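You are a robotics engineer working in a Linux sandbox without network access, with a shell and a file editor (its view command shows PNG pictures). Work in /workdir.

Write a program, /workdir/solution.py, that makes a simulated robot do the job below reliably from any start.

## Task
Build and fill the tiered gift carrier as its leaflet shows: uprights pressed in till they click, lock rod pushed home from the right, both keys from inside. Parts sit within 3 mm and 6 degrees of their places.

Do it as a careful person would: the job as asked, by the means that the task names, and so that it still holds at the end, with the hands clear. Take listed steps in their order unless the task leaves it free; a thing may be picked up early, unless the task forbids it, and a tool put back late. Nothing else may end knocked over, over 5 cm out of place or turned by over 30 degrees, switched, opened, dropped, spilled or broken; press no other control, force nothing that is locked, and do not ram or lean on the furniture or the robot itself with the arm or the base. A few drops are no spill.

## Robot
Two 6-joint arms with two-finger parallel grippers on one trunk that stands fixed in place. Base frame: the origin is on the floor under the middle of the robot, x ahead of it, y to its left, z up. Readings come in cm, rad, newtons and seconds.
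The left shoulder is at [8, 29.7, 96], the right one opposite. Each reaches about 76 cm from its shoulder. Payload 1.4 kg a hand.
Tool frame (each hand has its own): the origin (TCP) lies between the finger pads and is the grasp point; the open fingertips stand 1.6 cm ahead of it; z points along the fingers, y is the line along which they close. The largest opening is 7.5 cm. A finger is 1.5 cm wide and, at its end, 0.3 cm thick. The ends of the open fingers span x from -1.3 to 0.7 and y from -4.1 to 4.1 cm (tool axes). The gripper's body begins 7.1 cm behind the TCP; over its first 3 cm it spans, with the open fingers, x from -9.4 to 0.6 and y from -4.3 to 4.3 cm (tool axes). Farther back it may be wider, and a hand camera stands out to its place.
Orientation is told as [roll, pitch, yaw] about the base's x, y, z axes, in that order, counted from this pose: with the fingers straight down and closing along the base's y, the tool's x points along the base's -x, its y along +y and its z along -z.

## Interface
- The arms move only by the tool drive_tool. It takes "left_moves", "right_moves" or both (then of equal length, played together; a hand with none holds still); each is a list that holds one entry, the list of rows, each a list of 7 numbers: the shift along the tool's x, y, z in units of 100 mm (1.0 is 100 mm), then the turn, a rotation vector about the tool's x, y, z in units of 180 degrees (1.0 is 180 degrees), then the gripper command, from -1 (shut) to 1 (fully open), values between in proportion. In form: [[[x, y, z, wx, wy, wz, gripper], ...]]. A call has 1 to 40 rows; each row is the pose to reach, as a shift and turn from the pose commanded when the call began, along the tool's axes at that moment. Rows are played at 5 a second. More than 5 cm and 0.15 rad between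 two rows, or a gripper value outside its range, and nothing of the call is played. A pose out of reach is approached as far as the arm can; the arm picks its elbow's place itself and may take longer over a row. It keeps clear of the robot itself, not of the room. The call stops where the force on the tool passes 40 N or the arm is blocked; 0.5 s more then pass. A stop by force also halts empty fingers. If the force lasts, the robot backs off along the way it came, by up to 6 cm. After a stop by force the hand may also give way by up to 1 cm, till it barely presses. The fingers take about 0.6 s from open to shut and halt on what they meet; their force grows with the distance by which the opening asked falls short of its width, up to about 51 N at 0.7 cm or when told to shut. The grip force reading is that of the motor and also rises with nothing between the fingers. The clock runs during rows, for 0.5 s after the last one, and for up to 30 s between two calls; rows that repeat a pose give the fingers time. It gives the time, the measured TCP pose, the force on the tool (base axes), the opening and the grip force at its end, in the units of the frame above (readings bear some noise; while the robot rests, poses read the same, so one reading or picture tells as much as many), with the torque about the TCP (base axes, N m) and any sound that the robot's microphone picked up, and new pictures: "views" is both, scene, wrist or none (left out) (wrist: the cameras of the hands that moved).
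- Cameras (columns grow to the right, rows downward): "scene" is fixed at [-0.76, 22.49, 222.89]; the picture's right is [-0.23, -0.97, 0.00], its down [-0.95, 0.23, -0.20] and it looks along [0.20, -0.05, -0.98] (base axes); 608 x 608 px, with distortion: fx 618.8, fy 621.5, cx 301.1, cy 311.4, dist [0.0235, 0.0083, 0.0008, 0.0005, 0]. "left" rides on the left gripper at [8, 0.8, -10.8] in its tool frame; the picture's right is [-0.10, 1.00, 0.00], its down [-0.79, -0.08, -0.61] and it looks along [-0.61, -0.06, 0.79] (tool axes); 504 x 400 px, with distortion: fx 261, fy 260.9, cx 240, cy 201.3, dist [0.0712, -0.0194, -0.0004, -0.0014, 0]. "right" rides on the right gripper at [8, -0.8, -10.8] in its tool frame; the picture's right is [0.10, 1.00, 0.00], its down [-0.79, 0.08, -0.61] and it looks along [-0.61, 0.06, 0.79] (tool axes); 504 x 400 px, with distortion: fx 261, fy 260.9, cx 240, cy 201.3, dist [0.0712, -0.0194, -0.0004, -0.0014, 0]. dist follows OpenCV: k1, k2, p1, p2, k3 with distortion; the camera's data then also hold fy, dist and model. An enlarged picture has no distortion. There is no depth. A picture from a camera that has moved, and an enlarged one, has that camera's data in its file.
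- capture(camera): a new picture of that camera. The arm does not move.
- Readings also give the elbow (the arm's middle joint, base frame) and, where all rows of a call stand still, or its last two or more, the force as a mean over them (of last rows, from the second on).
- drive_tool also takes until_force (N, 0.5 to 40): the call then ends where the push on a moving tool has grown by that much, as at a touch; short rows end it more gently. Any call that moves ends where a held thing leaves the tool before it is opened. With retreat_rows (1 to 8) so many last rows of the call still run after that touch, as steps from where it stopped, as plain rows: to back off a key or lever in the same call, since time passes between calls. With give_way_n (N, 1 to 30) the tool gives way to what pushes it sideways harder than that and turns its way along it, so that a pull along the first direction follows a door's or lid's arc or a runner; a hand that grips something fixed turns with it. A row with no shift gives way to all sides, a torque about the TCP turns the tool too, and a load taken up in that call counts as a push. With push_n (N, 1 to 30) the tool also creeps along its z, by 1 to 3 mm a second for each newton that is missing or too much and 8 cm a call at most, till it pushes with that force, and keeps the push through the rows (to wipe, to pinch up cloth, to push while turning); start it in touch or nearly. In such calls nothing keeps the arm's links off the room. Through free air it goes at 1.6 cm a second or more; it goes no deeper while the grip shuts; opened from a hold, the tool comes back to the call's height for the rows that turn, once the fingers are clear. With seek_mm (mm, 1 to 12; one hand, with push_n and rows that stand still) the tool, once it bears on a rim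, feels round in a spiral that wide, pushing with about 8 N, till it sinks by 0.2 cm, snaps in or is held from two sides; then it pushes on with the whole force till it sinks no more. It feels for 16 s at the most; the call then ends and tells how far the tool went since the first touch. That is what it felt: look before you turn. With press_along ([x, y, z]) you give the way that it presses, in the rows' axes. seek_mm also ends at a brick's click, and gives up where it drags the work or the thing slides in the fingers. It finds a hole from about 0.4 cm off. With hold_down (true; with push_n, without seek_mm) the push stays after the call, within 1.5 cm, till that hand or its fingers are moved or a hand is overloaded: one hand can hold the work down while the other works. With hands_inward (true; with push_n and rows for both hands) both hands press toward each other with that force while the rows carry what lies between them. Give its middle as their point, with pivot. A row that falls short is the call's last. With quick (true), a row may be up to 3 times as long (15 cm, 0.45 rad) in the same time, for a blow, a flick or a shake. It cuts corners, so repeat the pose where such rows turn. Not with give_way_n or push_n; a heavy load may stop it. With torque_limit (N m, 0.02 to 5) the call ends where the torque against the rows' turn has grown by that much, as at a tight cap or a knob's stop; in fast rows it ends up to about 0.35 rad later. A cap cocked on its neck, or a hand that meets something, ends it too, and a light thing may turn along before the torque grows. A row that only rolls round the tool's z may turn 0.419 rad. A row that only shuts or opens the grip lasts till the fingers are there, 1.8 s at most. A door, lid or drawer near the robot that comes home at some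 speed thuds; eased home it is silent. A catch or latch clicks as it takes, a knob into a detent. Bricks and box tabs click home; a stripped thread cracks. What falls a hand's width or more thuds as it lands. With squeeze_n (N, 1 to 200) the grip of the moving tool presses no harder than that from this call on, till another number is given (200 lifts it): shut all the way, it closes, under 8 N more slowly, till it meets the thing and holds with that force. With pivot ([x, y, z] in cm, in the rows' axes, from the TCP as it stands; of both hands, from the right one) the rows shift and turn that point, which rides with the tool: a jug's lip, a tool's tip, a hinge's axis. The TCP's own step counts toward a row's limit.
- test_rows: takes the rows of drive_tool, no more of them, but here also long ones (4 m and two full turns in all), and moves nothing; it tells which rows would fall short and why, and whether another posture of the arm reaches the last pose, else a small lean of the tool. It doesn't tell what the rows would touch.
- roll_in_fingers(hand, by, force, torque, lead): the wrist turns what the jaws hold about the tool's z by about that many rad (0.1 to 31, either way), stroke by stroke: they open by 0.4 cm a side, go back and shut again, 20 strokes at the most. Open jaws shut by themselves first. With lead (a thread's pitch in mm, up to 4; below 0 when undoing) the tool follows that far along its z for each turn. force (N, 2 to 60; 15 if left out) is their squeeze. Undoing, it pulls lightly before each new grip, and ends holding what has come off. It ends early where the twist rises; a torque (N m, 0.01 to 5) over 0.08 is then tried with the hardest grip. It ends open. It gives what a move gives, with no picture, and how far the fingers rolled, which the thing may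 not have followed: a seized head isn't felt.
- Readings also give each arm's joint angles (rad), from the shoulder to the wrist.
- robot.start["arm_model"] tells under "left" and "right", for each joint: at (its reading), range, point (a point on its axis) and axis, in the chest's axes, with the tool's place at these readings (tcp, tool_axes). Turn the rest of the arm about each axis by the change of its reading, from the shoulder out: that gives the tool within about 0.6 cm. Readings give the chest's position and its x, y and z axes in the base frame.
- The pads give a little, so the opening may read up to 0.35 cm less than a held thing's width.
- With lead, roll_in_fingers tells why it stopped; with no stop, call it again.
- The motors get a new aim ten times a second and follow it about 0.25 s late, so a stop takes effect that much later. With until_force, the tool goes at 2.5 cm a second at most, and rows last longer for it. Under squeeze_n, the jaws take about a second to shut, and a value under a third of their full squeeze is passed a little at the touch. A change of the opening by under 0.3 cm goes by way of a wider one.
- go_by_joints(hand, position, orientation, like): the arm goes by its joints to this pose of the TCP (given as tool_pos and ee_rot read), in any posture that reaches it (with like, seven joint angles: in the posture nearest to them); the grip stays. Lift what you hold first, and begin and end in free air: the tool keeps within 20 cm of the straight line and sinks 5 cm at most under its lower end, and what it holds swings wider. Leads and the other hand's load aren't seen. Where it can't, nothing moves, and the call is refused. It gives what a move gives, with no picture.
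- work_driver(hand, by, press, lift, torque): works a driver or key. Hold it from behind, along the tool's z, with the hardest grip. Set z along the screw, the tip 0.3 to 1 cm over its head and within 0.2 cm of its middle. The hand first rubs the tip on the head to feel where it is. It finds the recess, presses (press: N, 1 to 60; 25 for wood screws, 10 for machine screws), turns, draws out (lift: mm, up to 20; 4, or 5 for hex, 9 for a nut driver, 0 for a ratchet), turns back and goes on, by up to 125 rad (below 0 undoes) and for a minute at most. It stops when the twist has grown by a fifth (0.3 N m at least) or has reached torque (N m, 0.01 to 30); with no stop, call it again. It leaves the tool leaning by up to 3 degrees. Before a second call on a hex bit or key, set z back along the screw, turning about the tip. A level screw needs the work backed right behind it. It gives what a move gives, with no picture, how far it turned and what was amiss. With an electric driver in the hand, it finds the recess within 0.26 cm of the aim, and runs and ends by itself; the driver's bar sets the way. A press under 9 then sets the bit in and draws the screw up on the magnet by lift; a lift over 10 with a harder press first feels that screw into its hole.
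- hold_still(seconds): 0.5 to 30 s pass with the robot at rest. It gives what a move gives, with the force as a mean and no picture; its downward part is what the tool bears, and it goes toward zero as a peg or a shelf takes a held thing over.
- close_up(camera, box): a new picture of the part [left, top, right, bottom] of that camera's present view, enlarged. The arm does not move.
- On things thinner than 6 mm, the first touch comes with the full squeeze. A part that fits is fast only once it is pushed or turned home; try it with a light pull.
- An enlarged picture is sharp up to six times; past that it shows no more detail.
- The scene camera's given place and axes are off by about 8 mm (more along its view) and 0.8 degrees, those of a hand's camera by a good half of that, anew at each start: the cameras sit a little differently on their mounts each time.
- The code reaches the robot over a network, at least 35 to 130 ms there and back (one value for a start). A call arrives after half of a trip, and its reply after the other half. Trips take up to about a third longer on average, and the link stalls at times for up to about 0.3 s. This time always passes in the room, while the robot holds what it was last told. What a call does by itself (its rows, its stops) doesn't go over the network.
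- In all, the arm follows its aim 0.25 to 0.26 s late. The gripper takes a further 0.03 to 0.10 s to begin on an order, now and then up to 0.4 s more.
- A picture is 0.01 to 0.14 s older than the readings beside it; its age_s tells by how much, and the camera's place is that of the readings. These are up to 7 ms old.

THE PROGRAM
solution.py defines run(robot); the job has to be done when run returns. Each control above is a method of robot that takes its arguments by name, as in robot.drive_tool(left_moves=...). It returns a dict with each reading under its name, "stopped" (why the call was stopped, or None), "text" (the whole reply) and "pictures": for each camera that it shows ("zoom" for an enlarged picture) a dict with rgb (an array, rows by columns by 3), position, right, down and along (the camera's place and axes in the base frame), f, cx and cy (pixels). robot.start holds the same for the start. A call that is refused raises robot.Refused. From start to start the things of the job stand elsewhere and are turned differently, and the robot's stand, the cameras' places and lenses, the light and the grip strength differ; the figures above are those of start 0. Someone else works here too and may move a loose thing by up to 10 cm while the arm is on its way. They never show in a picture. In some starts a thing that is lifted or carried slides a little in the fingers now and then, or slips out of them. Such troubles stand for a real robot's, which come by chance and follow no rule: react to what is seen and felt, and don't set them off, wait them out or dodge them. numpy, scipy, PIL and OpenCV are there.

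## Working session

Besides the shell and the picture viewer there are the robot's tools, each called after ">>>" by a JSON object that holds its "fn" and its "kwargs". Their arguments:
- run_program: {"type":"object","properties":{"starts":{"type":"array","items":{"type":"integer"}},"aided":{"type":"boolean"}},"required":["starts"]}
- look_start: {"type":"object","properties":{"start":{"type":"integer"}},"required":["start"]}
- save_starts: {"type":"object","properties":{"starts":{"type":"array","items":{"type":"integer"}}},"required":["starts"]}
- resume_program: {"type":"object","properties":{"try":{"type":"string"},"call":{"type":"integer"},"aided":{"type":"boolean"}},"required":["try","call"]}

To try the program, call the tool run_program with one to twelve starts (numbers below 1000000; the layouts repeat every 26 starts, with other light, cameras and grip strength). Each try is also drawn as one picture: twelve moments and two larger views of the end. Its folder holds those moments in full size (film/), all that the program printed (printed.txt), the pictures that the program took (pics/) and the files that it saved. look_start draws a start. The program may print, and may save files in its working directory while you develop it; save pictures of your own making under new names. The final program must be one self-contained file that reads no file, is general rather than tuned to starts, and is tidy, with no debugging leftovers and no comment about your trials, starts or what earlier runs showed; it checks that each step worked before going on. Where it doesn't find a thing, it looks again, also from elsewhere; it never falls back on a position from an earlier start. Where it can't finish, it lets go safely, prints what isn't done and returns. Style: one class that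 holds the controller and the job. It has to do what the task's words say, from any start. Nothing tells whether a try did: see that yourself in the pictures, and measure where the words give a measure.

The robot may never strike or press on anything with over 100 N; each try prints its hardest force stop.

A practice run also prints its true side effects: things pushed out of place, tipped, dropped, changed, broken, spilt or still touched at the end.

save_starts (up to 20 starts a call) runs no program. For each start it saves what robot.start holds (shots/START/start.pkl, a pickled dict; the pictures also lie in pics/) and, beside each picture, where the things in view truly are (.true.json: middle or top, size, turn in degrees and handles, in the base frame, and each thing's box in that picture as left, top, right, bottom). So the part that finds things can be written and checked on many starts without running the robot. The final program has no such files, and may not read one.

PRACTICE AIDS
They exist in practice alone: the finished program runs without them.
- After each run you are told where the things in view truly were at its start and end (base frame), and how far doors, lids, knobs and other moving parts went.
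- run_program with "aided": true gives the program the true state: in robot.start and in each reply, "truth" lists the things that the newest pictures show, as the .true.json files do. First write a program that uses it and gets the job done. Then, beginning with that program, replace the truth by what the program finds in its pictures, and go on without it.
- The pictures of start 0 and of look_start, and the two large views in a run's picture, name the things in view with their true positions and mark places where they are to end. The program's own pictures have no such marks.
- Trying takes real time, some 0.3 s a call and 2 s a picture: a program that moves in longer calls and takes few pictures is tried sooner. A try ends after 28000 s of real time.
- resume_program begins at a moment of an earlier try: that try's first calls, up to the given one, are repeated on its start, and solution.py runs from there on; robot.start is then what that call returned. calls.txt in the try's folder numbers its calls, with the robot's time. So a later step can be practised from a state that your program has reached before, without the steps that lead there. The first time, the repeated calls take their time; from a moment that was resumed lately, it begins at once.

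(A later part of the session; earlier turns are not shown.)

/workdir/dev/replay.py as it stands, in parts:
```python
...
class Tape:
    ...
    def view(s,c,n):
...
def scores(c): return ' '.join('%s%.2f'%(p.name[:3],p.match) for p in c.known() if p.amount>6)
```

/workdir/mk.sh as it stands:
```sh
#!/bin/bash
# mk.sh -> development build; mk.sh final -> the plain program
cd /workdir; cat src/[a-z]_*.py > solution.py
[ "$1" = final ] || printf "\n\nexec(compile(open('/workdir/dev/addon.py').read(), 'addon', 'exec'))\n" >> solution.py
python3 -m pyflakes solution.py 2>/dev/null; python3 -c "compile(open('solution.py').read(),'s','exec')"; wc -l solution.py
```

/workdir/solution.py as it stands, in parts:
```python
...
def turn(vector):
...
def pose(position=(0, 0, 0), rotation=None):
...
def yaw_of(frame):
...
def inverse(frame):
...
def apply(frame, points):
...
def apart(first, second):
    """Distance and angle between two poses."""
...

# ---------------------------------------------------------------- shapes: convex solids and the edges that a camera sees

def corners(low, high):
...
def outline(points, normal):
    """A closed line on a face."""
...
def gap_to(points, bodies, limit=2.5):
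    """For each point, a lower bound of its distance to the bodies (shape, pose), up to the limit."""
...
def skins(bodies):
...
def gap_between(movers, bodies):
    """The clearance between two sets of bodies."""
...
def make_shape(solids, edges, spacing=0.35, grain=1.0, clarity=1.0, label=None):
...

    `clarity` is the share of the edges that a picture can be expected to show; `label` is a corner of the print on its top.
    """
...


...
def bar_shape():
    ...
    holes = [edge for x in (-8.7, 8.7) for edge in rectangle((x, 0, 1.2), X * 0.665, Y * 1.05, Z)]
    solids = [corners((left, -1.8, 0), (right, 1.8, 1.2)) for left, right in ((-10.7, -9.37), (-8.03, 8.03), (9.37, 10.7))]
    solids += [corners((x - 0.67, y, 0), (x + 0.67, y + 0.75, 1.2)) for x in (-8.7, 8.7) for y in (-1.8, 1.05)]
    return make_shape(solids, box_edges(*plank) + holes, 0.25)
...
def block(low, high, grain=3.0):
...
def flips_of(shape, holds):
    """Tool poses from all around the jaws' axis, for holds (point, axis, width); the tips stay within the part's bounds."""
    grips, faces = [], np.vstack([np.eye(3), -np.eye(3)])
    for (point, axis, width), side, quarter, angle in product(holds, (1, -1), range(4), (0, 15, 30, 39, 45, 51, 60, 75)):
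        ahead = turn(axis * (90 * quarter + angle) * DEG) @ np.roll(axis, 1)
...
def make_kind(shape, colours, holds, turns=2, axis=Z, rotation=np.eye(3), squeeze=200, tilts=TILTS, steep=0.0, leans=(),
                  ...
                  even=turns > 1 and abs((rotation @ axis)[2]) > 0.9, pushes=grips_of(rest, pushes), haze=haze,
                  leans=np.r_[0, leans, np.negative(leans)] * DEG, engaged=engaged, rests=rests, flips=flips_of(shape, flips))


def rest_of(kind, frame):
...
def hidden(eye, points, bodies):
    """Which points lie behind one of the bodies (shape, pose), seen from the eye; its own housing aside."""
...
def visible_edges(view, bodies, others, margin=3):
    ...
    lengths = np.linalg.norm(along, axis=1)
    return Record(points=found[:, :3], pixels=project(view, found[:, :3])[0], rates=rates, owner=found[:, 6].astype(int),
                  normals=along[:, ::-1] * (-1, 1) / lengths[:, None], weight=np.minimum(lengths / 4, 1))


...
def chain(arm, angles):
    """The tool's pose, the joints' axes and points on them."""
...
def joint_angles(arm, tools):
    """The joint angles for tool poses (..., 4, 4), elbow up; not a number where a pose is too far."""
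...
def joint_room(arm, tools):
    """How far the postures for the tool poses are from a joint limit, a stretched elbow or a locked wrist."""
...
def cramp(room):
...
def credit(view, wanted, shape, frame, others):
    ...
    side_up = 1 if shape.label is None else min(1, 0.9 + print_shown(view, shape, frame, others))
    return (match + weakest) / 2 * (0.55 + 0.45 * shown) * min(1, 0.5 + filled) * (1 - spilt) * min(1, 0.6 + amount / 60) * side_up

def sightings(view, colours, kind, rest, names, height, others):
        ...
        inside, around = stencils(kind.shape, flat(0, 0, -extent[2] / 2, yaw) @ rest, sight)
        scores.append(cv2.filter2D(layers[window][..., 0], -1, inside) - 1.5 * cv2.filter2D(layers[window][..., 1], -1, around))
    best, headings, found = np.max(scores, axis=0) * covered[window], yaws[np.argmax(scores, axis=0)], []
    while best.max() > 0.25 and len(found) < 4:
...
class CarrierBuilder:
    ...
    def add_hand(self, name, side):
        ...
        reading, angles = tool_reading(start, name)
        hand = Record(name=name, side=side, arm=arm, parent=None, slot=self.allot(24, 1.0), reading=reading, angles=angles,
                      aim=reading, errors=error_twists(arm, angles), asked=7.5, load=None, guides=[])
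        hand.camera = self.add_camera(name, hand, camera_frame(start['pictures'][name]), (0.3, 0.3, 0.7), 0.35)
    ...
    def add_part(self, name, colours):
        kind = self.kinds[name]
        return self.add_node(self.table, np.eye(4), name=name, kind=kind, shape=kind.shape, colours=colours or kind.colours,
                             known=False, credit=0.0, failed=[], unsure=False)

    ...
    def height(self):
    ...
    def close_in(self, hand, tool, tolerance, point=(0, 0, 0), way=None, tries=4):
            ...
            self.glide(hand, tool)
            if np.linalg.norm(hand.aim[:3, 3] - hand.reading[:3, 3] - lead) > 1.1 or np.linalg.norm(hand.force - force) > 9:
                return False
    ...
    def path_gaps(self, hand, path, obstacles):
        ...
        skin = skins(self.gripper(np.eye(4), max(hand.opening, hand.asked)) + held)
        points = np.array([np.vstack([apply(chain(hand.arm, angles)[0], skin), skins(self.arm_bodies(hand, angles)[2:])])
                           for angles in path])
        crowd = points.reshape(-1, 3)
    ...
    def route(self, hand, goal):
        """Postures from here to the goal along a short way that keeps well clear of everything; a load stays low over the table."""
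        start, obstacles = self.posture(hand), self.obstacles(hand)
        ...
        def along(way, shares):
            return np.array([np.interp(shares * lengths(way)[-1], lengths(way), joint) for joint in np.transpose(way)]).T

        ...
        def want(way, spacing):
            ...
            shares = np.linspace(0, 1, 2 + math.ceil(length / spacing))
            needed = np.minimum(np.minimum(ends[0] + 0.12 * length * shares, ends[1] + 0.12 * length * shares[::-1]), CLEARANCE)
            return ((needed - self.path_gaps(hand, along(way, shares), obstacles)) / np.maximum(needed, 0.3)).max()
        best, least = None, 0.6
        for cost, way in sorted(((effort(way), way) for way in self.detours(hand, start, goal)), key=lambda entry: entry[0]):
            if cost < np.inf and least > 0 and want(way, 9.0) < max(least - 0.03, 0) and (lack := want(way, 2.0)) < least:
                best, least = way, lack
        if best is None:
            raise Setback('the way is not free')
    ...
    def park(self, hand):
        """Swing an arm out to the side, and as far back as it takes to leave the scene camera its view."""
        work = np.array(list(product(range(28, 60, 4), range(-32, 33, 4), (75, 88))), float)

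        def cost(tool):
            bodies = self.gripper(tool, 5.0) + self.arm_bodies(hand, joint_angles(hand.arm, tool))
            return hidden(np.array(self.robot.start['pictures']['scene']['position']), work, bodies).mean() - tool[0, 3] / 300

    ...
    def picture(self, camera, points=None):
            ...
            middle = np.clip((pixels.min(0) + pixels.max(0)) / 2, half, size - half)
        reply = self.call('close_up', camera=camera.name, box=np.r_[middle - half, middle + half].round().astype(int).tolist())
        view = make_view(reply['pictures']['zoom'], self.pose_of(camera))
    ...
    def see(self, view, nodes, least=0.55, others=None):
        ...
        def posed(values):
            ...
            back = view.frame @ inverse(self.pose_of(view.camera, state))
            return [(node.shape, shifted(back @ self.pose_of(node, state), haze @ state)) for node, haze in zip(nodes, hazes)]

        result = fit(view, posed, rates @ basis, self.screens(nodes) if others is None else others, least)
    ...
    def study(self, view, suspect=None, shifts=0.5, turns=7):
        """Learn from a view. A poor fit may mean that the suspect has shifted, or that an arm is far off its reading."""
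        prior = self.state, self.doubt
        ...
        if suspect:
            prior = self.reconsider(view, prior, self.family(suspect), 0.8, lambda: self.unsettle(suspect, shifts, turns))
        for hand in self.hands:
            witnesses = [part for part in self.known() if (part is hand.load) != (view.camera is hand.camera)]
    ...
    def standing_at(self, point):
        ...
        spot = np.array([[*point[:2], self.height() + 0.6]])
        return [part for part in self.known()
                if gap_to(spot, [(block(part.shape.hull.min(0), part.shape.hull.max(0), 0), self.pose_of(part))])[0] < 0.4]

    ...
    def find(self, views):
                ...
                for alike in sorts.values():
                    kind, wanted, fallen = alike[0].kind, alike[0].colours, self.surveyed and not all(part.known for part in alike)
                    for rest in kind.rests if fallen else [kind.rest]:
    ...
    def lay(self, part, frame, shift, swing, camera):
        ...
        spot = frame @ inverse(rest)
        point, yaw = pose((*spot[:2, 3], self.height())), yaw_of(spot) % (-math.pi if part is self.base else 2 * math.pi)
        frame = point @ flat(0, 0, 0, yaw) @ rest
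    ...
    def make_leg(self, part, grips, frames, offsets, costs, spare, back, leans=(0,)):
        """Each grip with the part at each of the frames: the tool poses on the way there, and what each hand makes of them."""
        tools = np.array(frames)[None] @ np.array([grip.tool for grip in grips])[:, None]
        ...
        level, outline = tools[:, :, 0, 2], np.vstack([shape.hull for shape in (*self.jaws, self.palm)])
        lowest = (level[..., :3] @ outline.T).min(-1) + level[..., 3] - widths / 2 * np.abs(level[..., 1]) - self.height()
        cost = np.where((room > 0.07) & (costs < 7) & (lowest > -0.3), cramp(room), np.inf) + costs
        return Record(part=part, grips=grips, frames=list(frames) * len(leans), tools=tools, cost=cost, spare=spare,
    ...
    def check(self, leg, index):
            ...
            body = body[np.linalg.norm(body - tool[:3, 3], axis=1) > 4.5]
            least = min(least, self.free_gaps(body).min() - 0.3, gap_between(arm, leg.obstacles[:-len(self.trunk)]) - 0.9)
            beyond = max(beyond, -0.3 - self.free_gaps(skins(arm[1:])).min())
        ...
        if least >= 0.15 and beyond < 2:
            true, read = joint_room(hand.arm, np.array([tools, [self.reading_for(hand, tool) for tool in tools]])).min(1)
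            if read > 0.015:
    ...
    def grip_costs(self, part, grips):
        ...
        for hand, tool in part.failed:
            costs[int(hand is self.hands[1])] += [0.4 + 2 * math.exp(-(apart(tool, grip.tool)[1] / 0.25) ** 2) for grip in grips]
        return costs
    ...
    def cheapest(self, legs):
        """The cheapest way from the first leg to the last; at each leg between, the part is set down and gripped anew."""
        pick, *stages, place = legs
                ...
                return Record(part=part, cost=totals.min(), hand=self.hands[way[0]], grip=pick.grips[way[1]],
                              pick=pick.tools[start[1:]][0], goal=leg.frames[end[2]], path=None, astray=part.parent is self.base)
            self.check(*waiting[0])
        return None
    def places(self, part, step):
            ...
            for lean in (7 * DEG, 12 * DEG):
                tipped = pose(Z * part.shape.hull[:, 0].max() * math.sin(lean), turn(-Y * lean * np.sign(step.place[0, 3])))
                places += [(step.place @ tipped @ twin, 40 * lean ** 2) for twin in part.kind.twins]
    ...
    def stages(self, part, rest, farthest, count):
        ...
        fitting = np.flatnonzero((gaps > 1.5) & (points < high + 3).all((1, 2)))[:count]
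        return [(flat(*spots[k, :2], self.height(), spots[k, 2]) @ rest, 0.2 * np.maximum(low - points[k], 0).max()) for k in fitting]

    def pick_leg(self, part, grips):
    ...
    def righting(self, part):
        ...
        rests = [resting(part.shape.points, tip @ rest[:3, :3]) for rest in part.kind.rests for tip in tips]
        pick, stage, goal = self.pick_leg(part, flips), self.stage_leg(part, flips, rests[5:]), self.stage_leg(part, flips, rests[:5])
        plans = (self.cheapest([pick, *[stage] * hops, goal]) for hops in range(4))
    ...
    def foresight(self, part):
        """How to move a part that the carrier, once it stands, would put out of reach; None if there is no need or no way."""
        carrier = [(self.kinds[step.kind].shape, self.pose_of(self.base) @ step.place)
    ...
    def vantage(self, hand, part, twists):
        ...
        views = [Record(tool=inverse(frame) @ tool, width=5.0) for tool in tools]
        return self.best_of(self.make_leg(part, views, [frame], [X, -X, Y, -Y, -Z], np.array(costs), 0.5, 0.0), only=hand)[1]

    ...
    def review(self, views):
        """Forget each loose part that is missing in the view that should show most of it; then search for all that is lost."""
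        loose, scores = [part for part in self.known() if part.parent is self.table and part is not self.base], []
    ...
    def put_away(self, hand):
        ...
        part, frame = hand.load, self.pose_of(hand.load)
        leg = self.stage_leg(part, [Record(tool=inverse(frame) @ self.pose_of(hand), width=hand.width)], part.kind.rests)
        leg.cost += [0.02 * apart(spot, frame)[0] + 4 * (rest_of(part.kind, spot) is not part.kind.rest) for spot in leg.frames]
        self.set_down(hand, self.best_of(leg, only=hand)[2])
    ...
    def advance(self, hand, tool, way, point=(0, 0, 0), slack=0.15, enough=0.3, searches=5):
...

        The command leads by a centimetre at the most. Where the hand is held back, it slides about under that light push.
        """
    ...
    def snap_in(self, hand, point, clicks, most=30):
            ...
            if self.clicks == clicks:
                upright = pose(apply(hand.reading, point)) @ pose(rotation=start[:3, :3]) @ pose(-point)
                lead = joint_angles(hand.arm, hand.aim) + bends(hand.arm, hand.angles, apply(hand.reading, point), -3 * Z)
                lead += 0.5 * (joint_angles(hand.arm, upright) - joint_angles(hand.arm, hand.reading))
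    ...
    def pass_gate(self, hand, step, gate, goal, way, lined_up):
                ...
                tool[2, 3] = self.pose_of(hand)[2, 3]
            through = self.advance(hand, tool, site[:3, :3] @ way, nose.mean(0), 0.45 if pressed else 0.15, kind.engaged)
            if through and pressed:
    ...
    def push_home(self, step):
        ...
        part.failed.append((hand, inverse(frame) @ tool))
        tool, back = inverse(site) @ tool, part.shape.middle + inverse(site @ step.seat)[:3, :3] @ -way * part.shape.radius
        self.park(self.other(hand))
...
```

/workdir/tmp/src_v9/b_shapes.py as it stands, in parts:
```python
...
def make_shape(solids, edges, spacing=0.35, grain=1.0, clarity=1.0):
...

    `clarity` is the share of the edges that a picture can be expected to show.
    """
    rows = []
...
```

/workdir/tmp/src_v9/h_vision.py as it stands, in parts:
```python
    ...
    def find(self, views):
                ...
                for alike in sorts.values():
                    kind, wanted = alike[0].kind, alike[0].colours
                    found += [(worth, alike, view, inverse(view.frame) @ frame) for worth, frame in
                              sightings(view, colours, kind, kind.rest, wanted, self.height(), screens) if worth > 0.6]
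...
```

```bash
cd /workdir; cp -r src tmp/src_v13; cp solution.py tmp/pre_wrap.py; python3 - <<'E'
import glob
files={f:open(f).read() for f in glob.glob('src/*.py')}
def R(old,new):
    hit=[f for f,s in files.items() if old in s]
    assert len(hit)==1 and files[hit[0]].count(old)==1,(old,hit)
    files[hit[0]]=files[hit[0]].replace(old,new)
R("shapes: convex solids and the edges that a camera sees","shapes: convex solids and their edges")
R("    `clarity` is the share of the edges that a picture can be expected to show; `label` is a corner of the print on its top.",
  "    `clarity` is the share of the edges that a picture can be expected to show.\n    `label` is a corner of the print on its top.")
R("    solids = [corners((left, -1.8, 0), (right, 1.8, 1.2)) for left, right in ((-10.7, -9.37), (-8.03, 8.03), (9.37, 10.7))]",
  "    solids = [corners((left, -1.8, 0), (right, 1.8, 1.2))\n              for left, right in ((-10.7, -9.37), (-8.03, 8.03), (9.37, 10.7))]")
R('"""Tool poses from all around the jaws\' axis, for holds (point, axis, width); the tips stay within the part\'s bounds."""',
  '"""Tool poses from all around the jaws\' axis, for holds (point, axis, width); the tips stay within the part."""')
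R("    for (point, axis, width), side, quarter, angle in product(holds, (1, -1), range(4), (0, 15, 30, 39, 45, 51, 60, 75)):",
  "    angles = (0, 15, 30, 39, 45, 51, 60, 75)\n    for (point, axis, width), side, quarter, angle in product(holds, (1, -1), range(4), angles):")
R("engaged=engaged, rests=rests, flips=flips_of(shape, flips))","engaged=engaged, rests=rests,\n                  flips=flips_of(shape, flips))")
R("""rates=rates, owner=found[:, 6].astype(int),
                  normals=along[:, ::-1] * (-1, 1) / lengths[:, None], weight=np.minimum(lengths / 4, 1))""",
"""rates=rates,
                  owner=found[:, 6].astype(int), normals=along[:, ::-1] * (-1, 1) / lengths[:, None],
                  weight=np.minimum(lengths / 4, 1))""")
R("    return (match + weakest) / 2 * (0.55 + 0.45 * shown) * min(1, 0.5 + filled) * (1 - spilt) * min(1, 0.6 + amount / 60) * side_up",
  "    by_edges = (match + weakest) / 2 * (0.55 + 0.45 * shown) * min(1, 0.6 + amount / 60)\n    return by_edges * min(1, 0.5 + filled) * (1 - spilt) * side_up")
R("        scores.append(cv2.filter2D(layers[window][..., 0], -1, inside) - 1.5 * cv2.filter2D(layers[window][..., 1], -1, around))",
  "        scores.append(cv2.filter2D(layers[window][..., 0], -1, inside)\n                      - 1.5 * cv2.filter2D(layers[window][..., 1], -1, around))")
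R("""reading=reading, angles=angles,
                      aim=reading, errors=error_twists(arm, angles), asked=7.5, load=None, guides=[])""",
"""reading=reading,
                      angles=angles, aim=reading, errors=error_twists(arm, angles), asked=7.5, load=None, guides=[])""")
R("""shape=kind.shape, colours=colours or kind.colours,
                             known=False,""","""shape=kind.shape,
                             colours=colours or kind.colours, known=False,""")
R("            if np.linalg.norm(hand.aim[:3, 3] - hand.reading[:3, 3] - lead) > 1.1 or np.linalg.norm(hand.force - force) > 9:",
  "            strain = np.linalg.norm(hand.aim[:3, 3] - hand.reading[:3, 3] - lead)\n            if strain > 1.1 or np.linalg.norm(hand.force - force) > 9:")
R("""        points = np.array([np.vstack([apply(chain(hand.arm, angles)[0], skin), skins(self.arm_bodies(hand, angles)[2:])])
                           for angles in path])""",
"""        points = np.array([np.vstack([apply(chain(hand.arm, angles)[0], skin),
                                      skins(self.arm_bodies(hand, angles)[2:])]) for angles in path])""")
R('"""Postures from here to the goal along a short way that keeps well clear of everything; a load stays low over the table."""',
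  '"""Postures along a short way to the goal that keeps well clear of all; a load stays low over the table."""')
R("            return np.array([np.interp(shares * lengths(way)[-1], lengths(way), joint) for joint in np.transpose(way)]).T",
  "            marks = lengths(way)\n            return np.array([np.interp(shares * marks[-1], marks, joint) for joint in np.transpose(way)]).T")
R("            needed = np.minimum(np.minimum(ends[0] + 0.12 * length * shares, ends[1] + 0.12 * length * shares[::-1]), CLEARANCE)",
  "            rise = 0.12 * length * shares\n            needed = np.minimum(np.minimum(ends[0] + rise, ends[1] + rise[::-1]), CLEARANCE)")
R("""        for cost, way in sorted(((effort(way), way) for way in self.detours(hand, start, goal)), key=lambda entry: entry[0]):
            if cost < np.inf and least > 0 and want(way, 9.0) < max(least - 0.03, 0) and (lack := want(way, 2.0)) < least:
                best, least = way, lack
""","""        ways = [(effort(way), way) for way in self.detours(hand, start, goal)]
        for cost, way in sorted(ways, key=lambda entry: entry[0]):
            if cost < np.inf and least > 0 and want(way, 9.0) < max(least - 0.03, 0):
                if (lack := want(way, 2.0)) < least:
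                    best, least = way, lack
""")
R("""        work = np.array(list(product(range(28, 60, 4), range(-32, 33, 4), (75, 88))), float)
""","""        work = np.array(list(product(range(28, 60, 4), range(-32, 33, 4), (75, 88))), float)
        eye = np.array(self.robot.start['pictures']['scene']['position'])
""")
R("hidden(np.array(self.robot.start['pictures']['scene']['position']), work, bodies)","hidden(eye, work, bodies)")
R("        reply = self.call('close_up', camera=camera.name, box=np.r_[middle - half, middle + half].round().astype(int).tolist())",
  "        box = np.r_[middle - half, middle + half].round().astype(int).tolist()\n        reply = self.call('close_up', camera=camera.name, box=box)")
R("haze @ state)) for node, haze in zip(nodes, hazes)]","haze @ state))\n                    for node, haze in zip(nodes, hazes)]")
R('"""Learn from a view. A poor fit may mean that the suspect has shifted, or that an arm is far off its reading."""',
  '"""Learn from a view. A poor fit may mean that the suspect has shifted or that an arm is off its reading."""')
R("            prior = self.reconsider(view, prior, self.family(suspect), 0.8, lambda: self.unsettle(suspect, shifts, turns))",
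  "            prior = self.reconsider(view, prior, self.family(suspect), 0.8,\n                                    lambda: self.unsettle(suspect, shifts, turns))")
R("""        return [part for part in self.known()
                if gap_to(spot, [(block(part.shape.hull.min(0), part.shape.hull.max(0), 0), self.pose_of(part))])[0] < 0.4]""",
"""        boxes = [(part, block(part.shape.hull.min(0), part.shape.hull.max(0), 0)) for part in self.known()]
        return [part for part, box in boxes if gap_to(spot, [(box, self.pose_of(part))])[0] < 0.4]""")
R("                    kind, wanted, fallen = alike[0].kind, alike[0].colours, self.surveyed and not all(part.known for part in alike)",
  "                    kind, wanted = alike[0].kind, alike[0].colours\n                    fallen = self.surveyed and not all(part.known for part in alike)")
R("        point, yaw = pose((*spot[:2, 3], self.height())), yaw_of(spot) % (-math.pi if part is self.base else 2 * math.pi)",
  "        point = pose((*spot[:2, 3], self.height()))\n        yaw = yaw_of(spot) % (-math.pi if part is self.base else 2 * math.pi)")
R('"""Each grip with the part at each of the frames: the tool poses on the way there, and what each hand makes of them."""',
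  '"""Each grip with the part at each of the frames: the tool poses on the way there, and each hand\'s costs."""')
R("        lowest = (level[..., :3] @ outline.T).min(-1) + level[..., 3] - widths / 2 * np.abs(level[..., 1]) - self.height()\n        cost = np.where((room > 0.07) & (costs < 7) & (lowest > -0.3), cramp(room), np.inf) + costs",
  "        lowest = (level[..., :3] @ outline.T).min(-1) + level[..., 3] - widths / 2 * np.abs(level[..., 1])\n        cost = np.where((room > 0.07) & (costs < 7) & (lowest > self.height() - 0.3), cramp(room), np.inf) + costs")
R("            least = min(least, self.free_gaps(body).min() - 0.3, gap_between(arm, leg.obstacles[:-len(self.trunk)]) - 0.9)",
  "            arm_gap = gap_between(arm, leg.obstacles[:-len(self.trunk)])\n            least = min(least, self.free_gaps(body).min() - 0.3, arm_gap - 0.9)")
R("            true, read = joint_room(hand.arm, np.array([tools, [self.reading_for(hand, tool) for tool in tools]])).min(1)",
  "            readings = [self.reading_for(hand, tool) for tool in tools]\n            true, read = joint_room(hand.arm, np.array([tools, readings])).min(1)")
R("            costs[int(hand is self.hands[1])] += [0.4 + 2 * math.exp(-(apart(tool, grip.tool)[1] / 0.25) ** 2) for grip in grips]",
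  "            angles = np.array([apart(tool, grip.tool)[1] for grip in grips])\n            costs[int(hand is self.hands[1])] += 0.4 + 2 * np.exp(-(angles / 0.25) ** 2)")
R('"""The cheapest way from the first leg to the last; at each leg between, the part is set down and gripped anew."""',
  '"""The cheapest way from the first leg to the last; at each between, the part is set down and gripped anew."""')
R("path=None, astray=part.parent is self.base)","path=None,\n                              astray=part.parent is self.base)")
R("                tipped = pose(Z * part.shape.hull[:, 0].max() * math.sin(lean), turn(-Y * lean * np.sign(step.place[0, 3])))",
  "                rise = part.shape.hull[:, 0].max() * math.sin(lean)\n                tipped = pose(Z * rise, turn(-Y * lean * np.sign(step.place[0, 3])))")
R("0.2 * np.maximum(low - points[k], 0).max()) for k in fitting]","0.2 * np.maximum(low - points[k], 0).max())\n                for k in fitting]")
R("        pick, stage, goal = self.pick_leg(part, flips), self.stage_leg(part, flips, rests[5:]), self.stage_leg(part, flips, rests[:5])",
  "        pick = self.pick_leg(part, flips)\n        stage, goal = self.stage_leg(part, flips, rests[5:]), self.stage_leg(part, flips, rests[:5])")
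R('"""How to move a part that the carrier, once it stands, would put out of reach; None if there is no need or no way."""',
  '"""How to move a part that the standing carrier would put out of reach; None if there is no need or no way."""')
R("        return self.best_of(self.make_leg(part, views, [frame], [X, -X, Y, -Y, -Z], np.array(costs), 0.5, 0.0), only=hand)[1]",
  "        leg = self.make_leg(part, views, [frame], [X, -X, Y, -Y, -Z], np.array(costs), 0.5, 0.0)\n        return self.best_of(leg, only=hand)[1]")
R('"""Forget each loose part that is missing in the view that should show most of it; then search for all that is lost."""',
  '"""Forget each loose part that is missing in the view that should show most of it; then look for the lost."""')
R("""        leg = self.stage_leg(part, [Record(tool=inverse(frame) @ self.pose_of(hand), width=hand.width)], part.kind.rests)
        leg.cost += [0.02 * apart(spot, frame)[0] + 4 * (rest_of(part.kind, spot) is not part.kind.rest) for spot in leg.frames]""",
"""        grip = Record(tool=inverse(frame) @ self.pose_of(hand), width=hand.width)
        leg = self.stage_leg(part, [grip], part.kind.rests)
        leg.cost += [0.02 * apart(spot, frame)[0] + 4 * (rest_of(part.kind, spot) is not part.kind.rest)
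                     for spot in leg.frames]""")
R("        The command leads by a centimetre at the most. Where the hand is held back, it slides about under that light push.",
  "        The command leads by a centimetre at most. Where the hand is held back, it slides about under that light push.")
R("""                upright = pose(apply(hand.reading, point)) @ pose(rotation=start[:3, :3]) @ pose(-point)
                lead = joint_angles(hand.arm, hand.aim) + bends(hand.arm, hand.angles, apply(hand.reading, point), -3 * Z)""",
"""                spot = apply(hand.reading, point)
                upright = pose(spot, start[:3, :3]) @ pose(-point)
                lead = joint_angles(hand.arm, hand.aim) + bends(hand.arm, hand.angles, spot, -3 * Z)""")
R("            through = self.advance(hand, tool, site[:3, :3] @ way, nose.mean(0), 0.45 if pressed else 0.15, kind.engaged)",
  "            slack = 0.45 if pressed else 0.15\n            through = self.advance(hand, tool, site[:3, :3] @ way, nose.mean(0), slack, kind.engaged)")
R("        tool, back = inverse(site) @ tool, part.shape.middle + inverse(site @ step.seat)[:3, :3] @ -way * part.shape.radius",
  "        tool = inverse(site) @ tool\n        back = part.shape.middle + inverse(site @ step.seat)[:3, :3] @ -way * part.shape.radius")
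for f,s in files.items(): open(f,'w').write(s)
E
./mk.sh final; awk 'length($0) > 120 {print NR": "$0}' solution.py; diff <(cat tmp/pre_wrap.py) solution.py | grep -c '^[<>]'
```

```text
2246 solution.py
137
```

```bash
cd /workdir; cp solution.py tmp/final_v2.py; cp -r src tmp/src_v14
```

```text
(no output)
```

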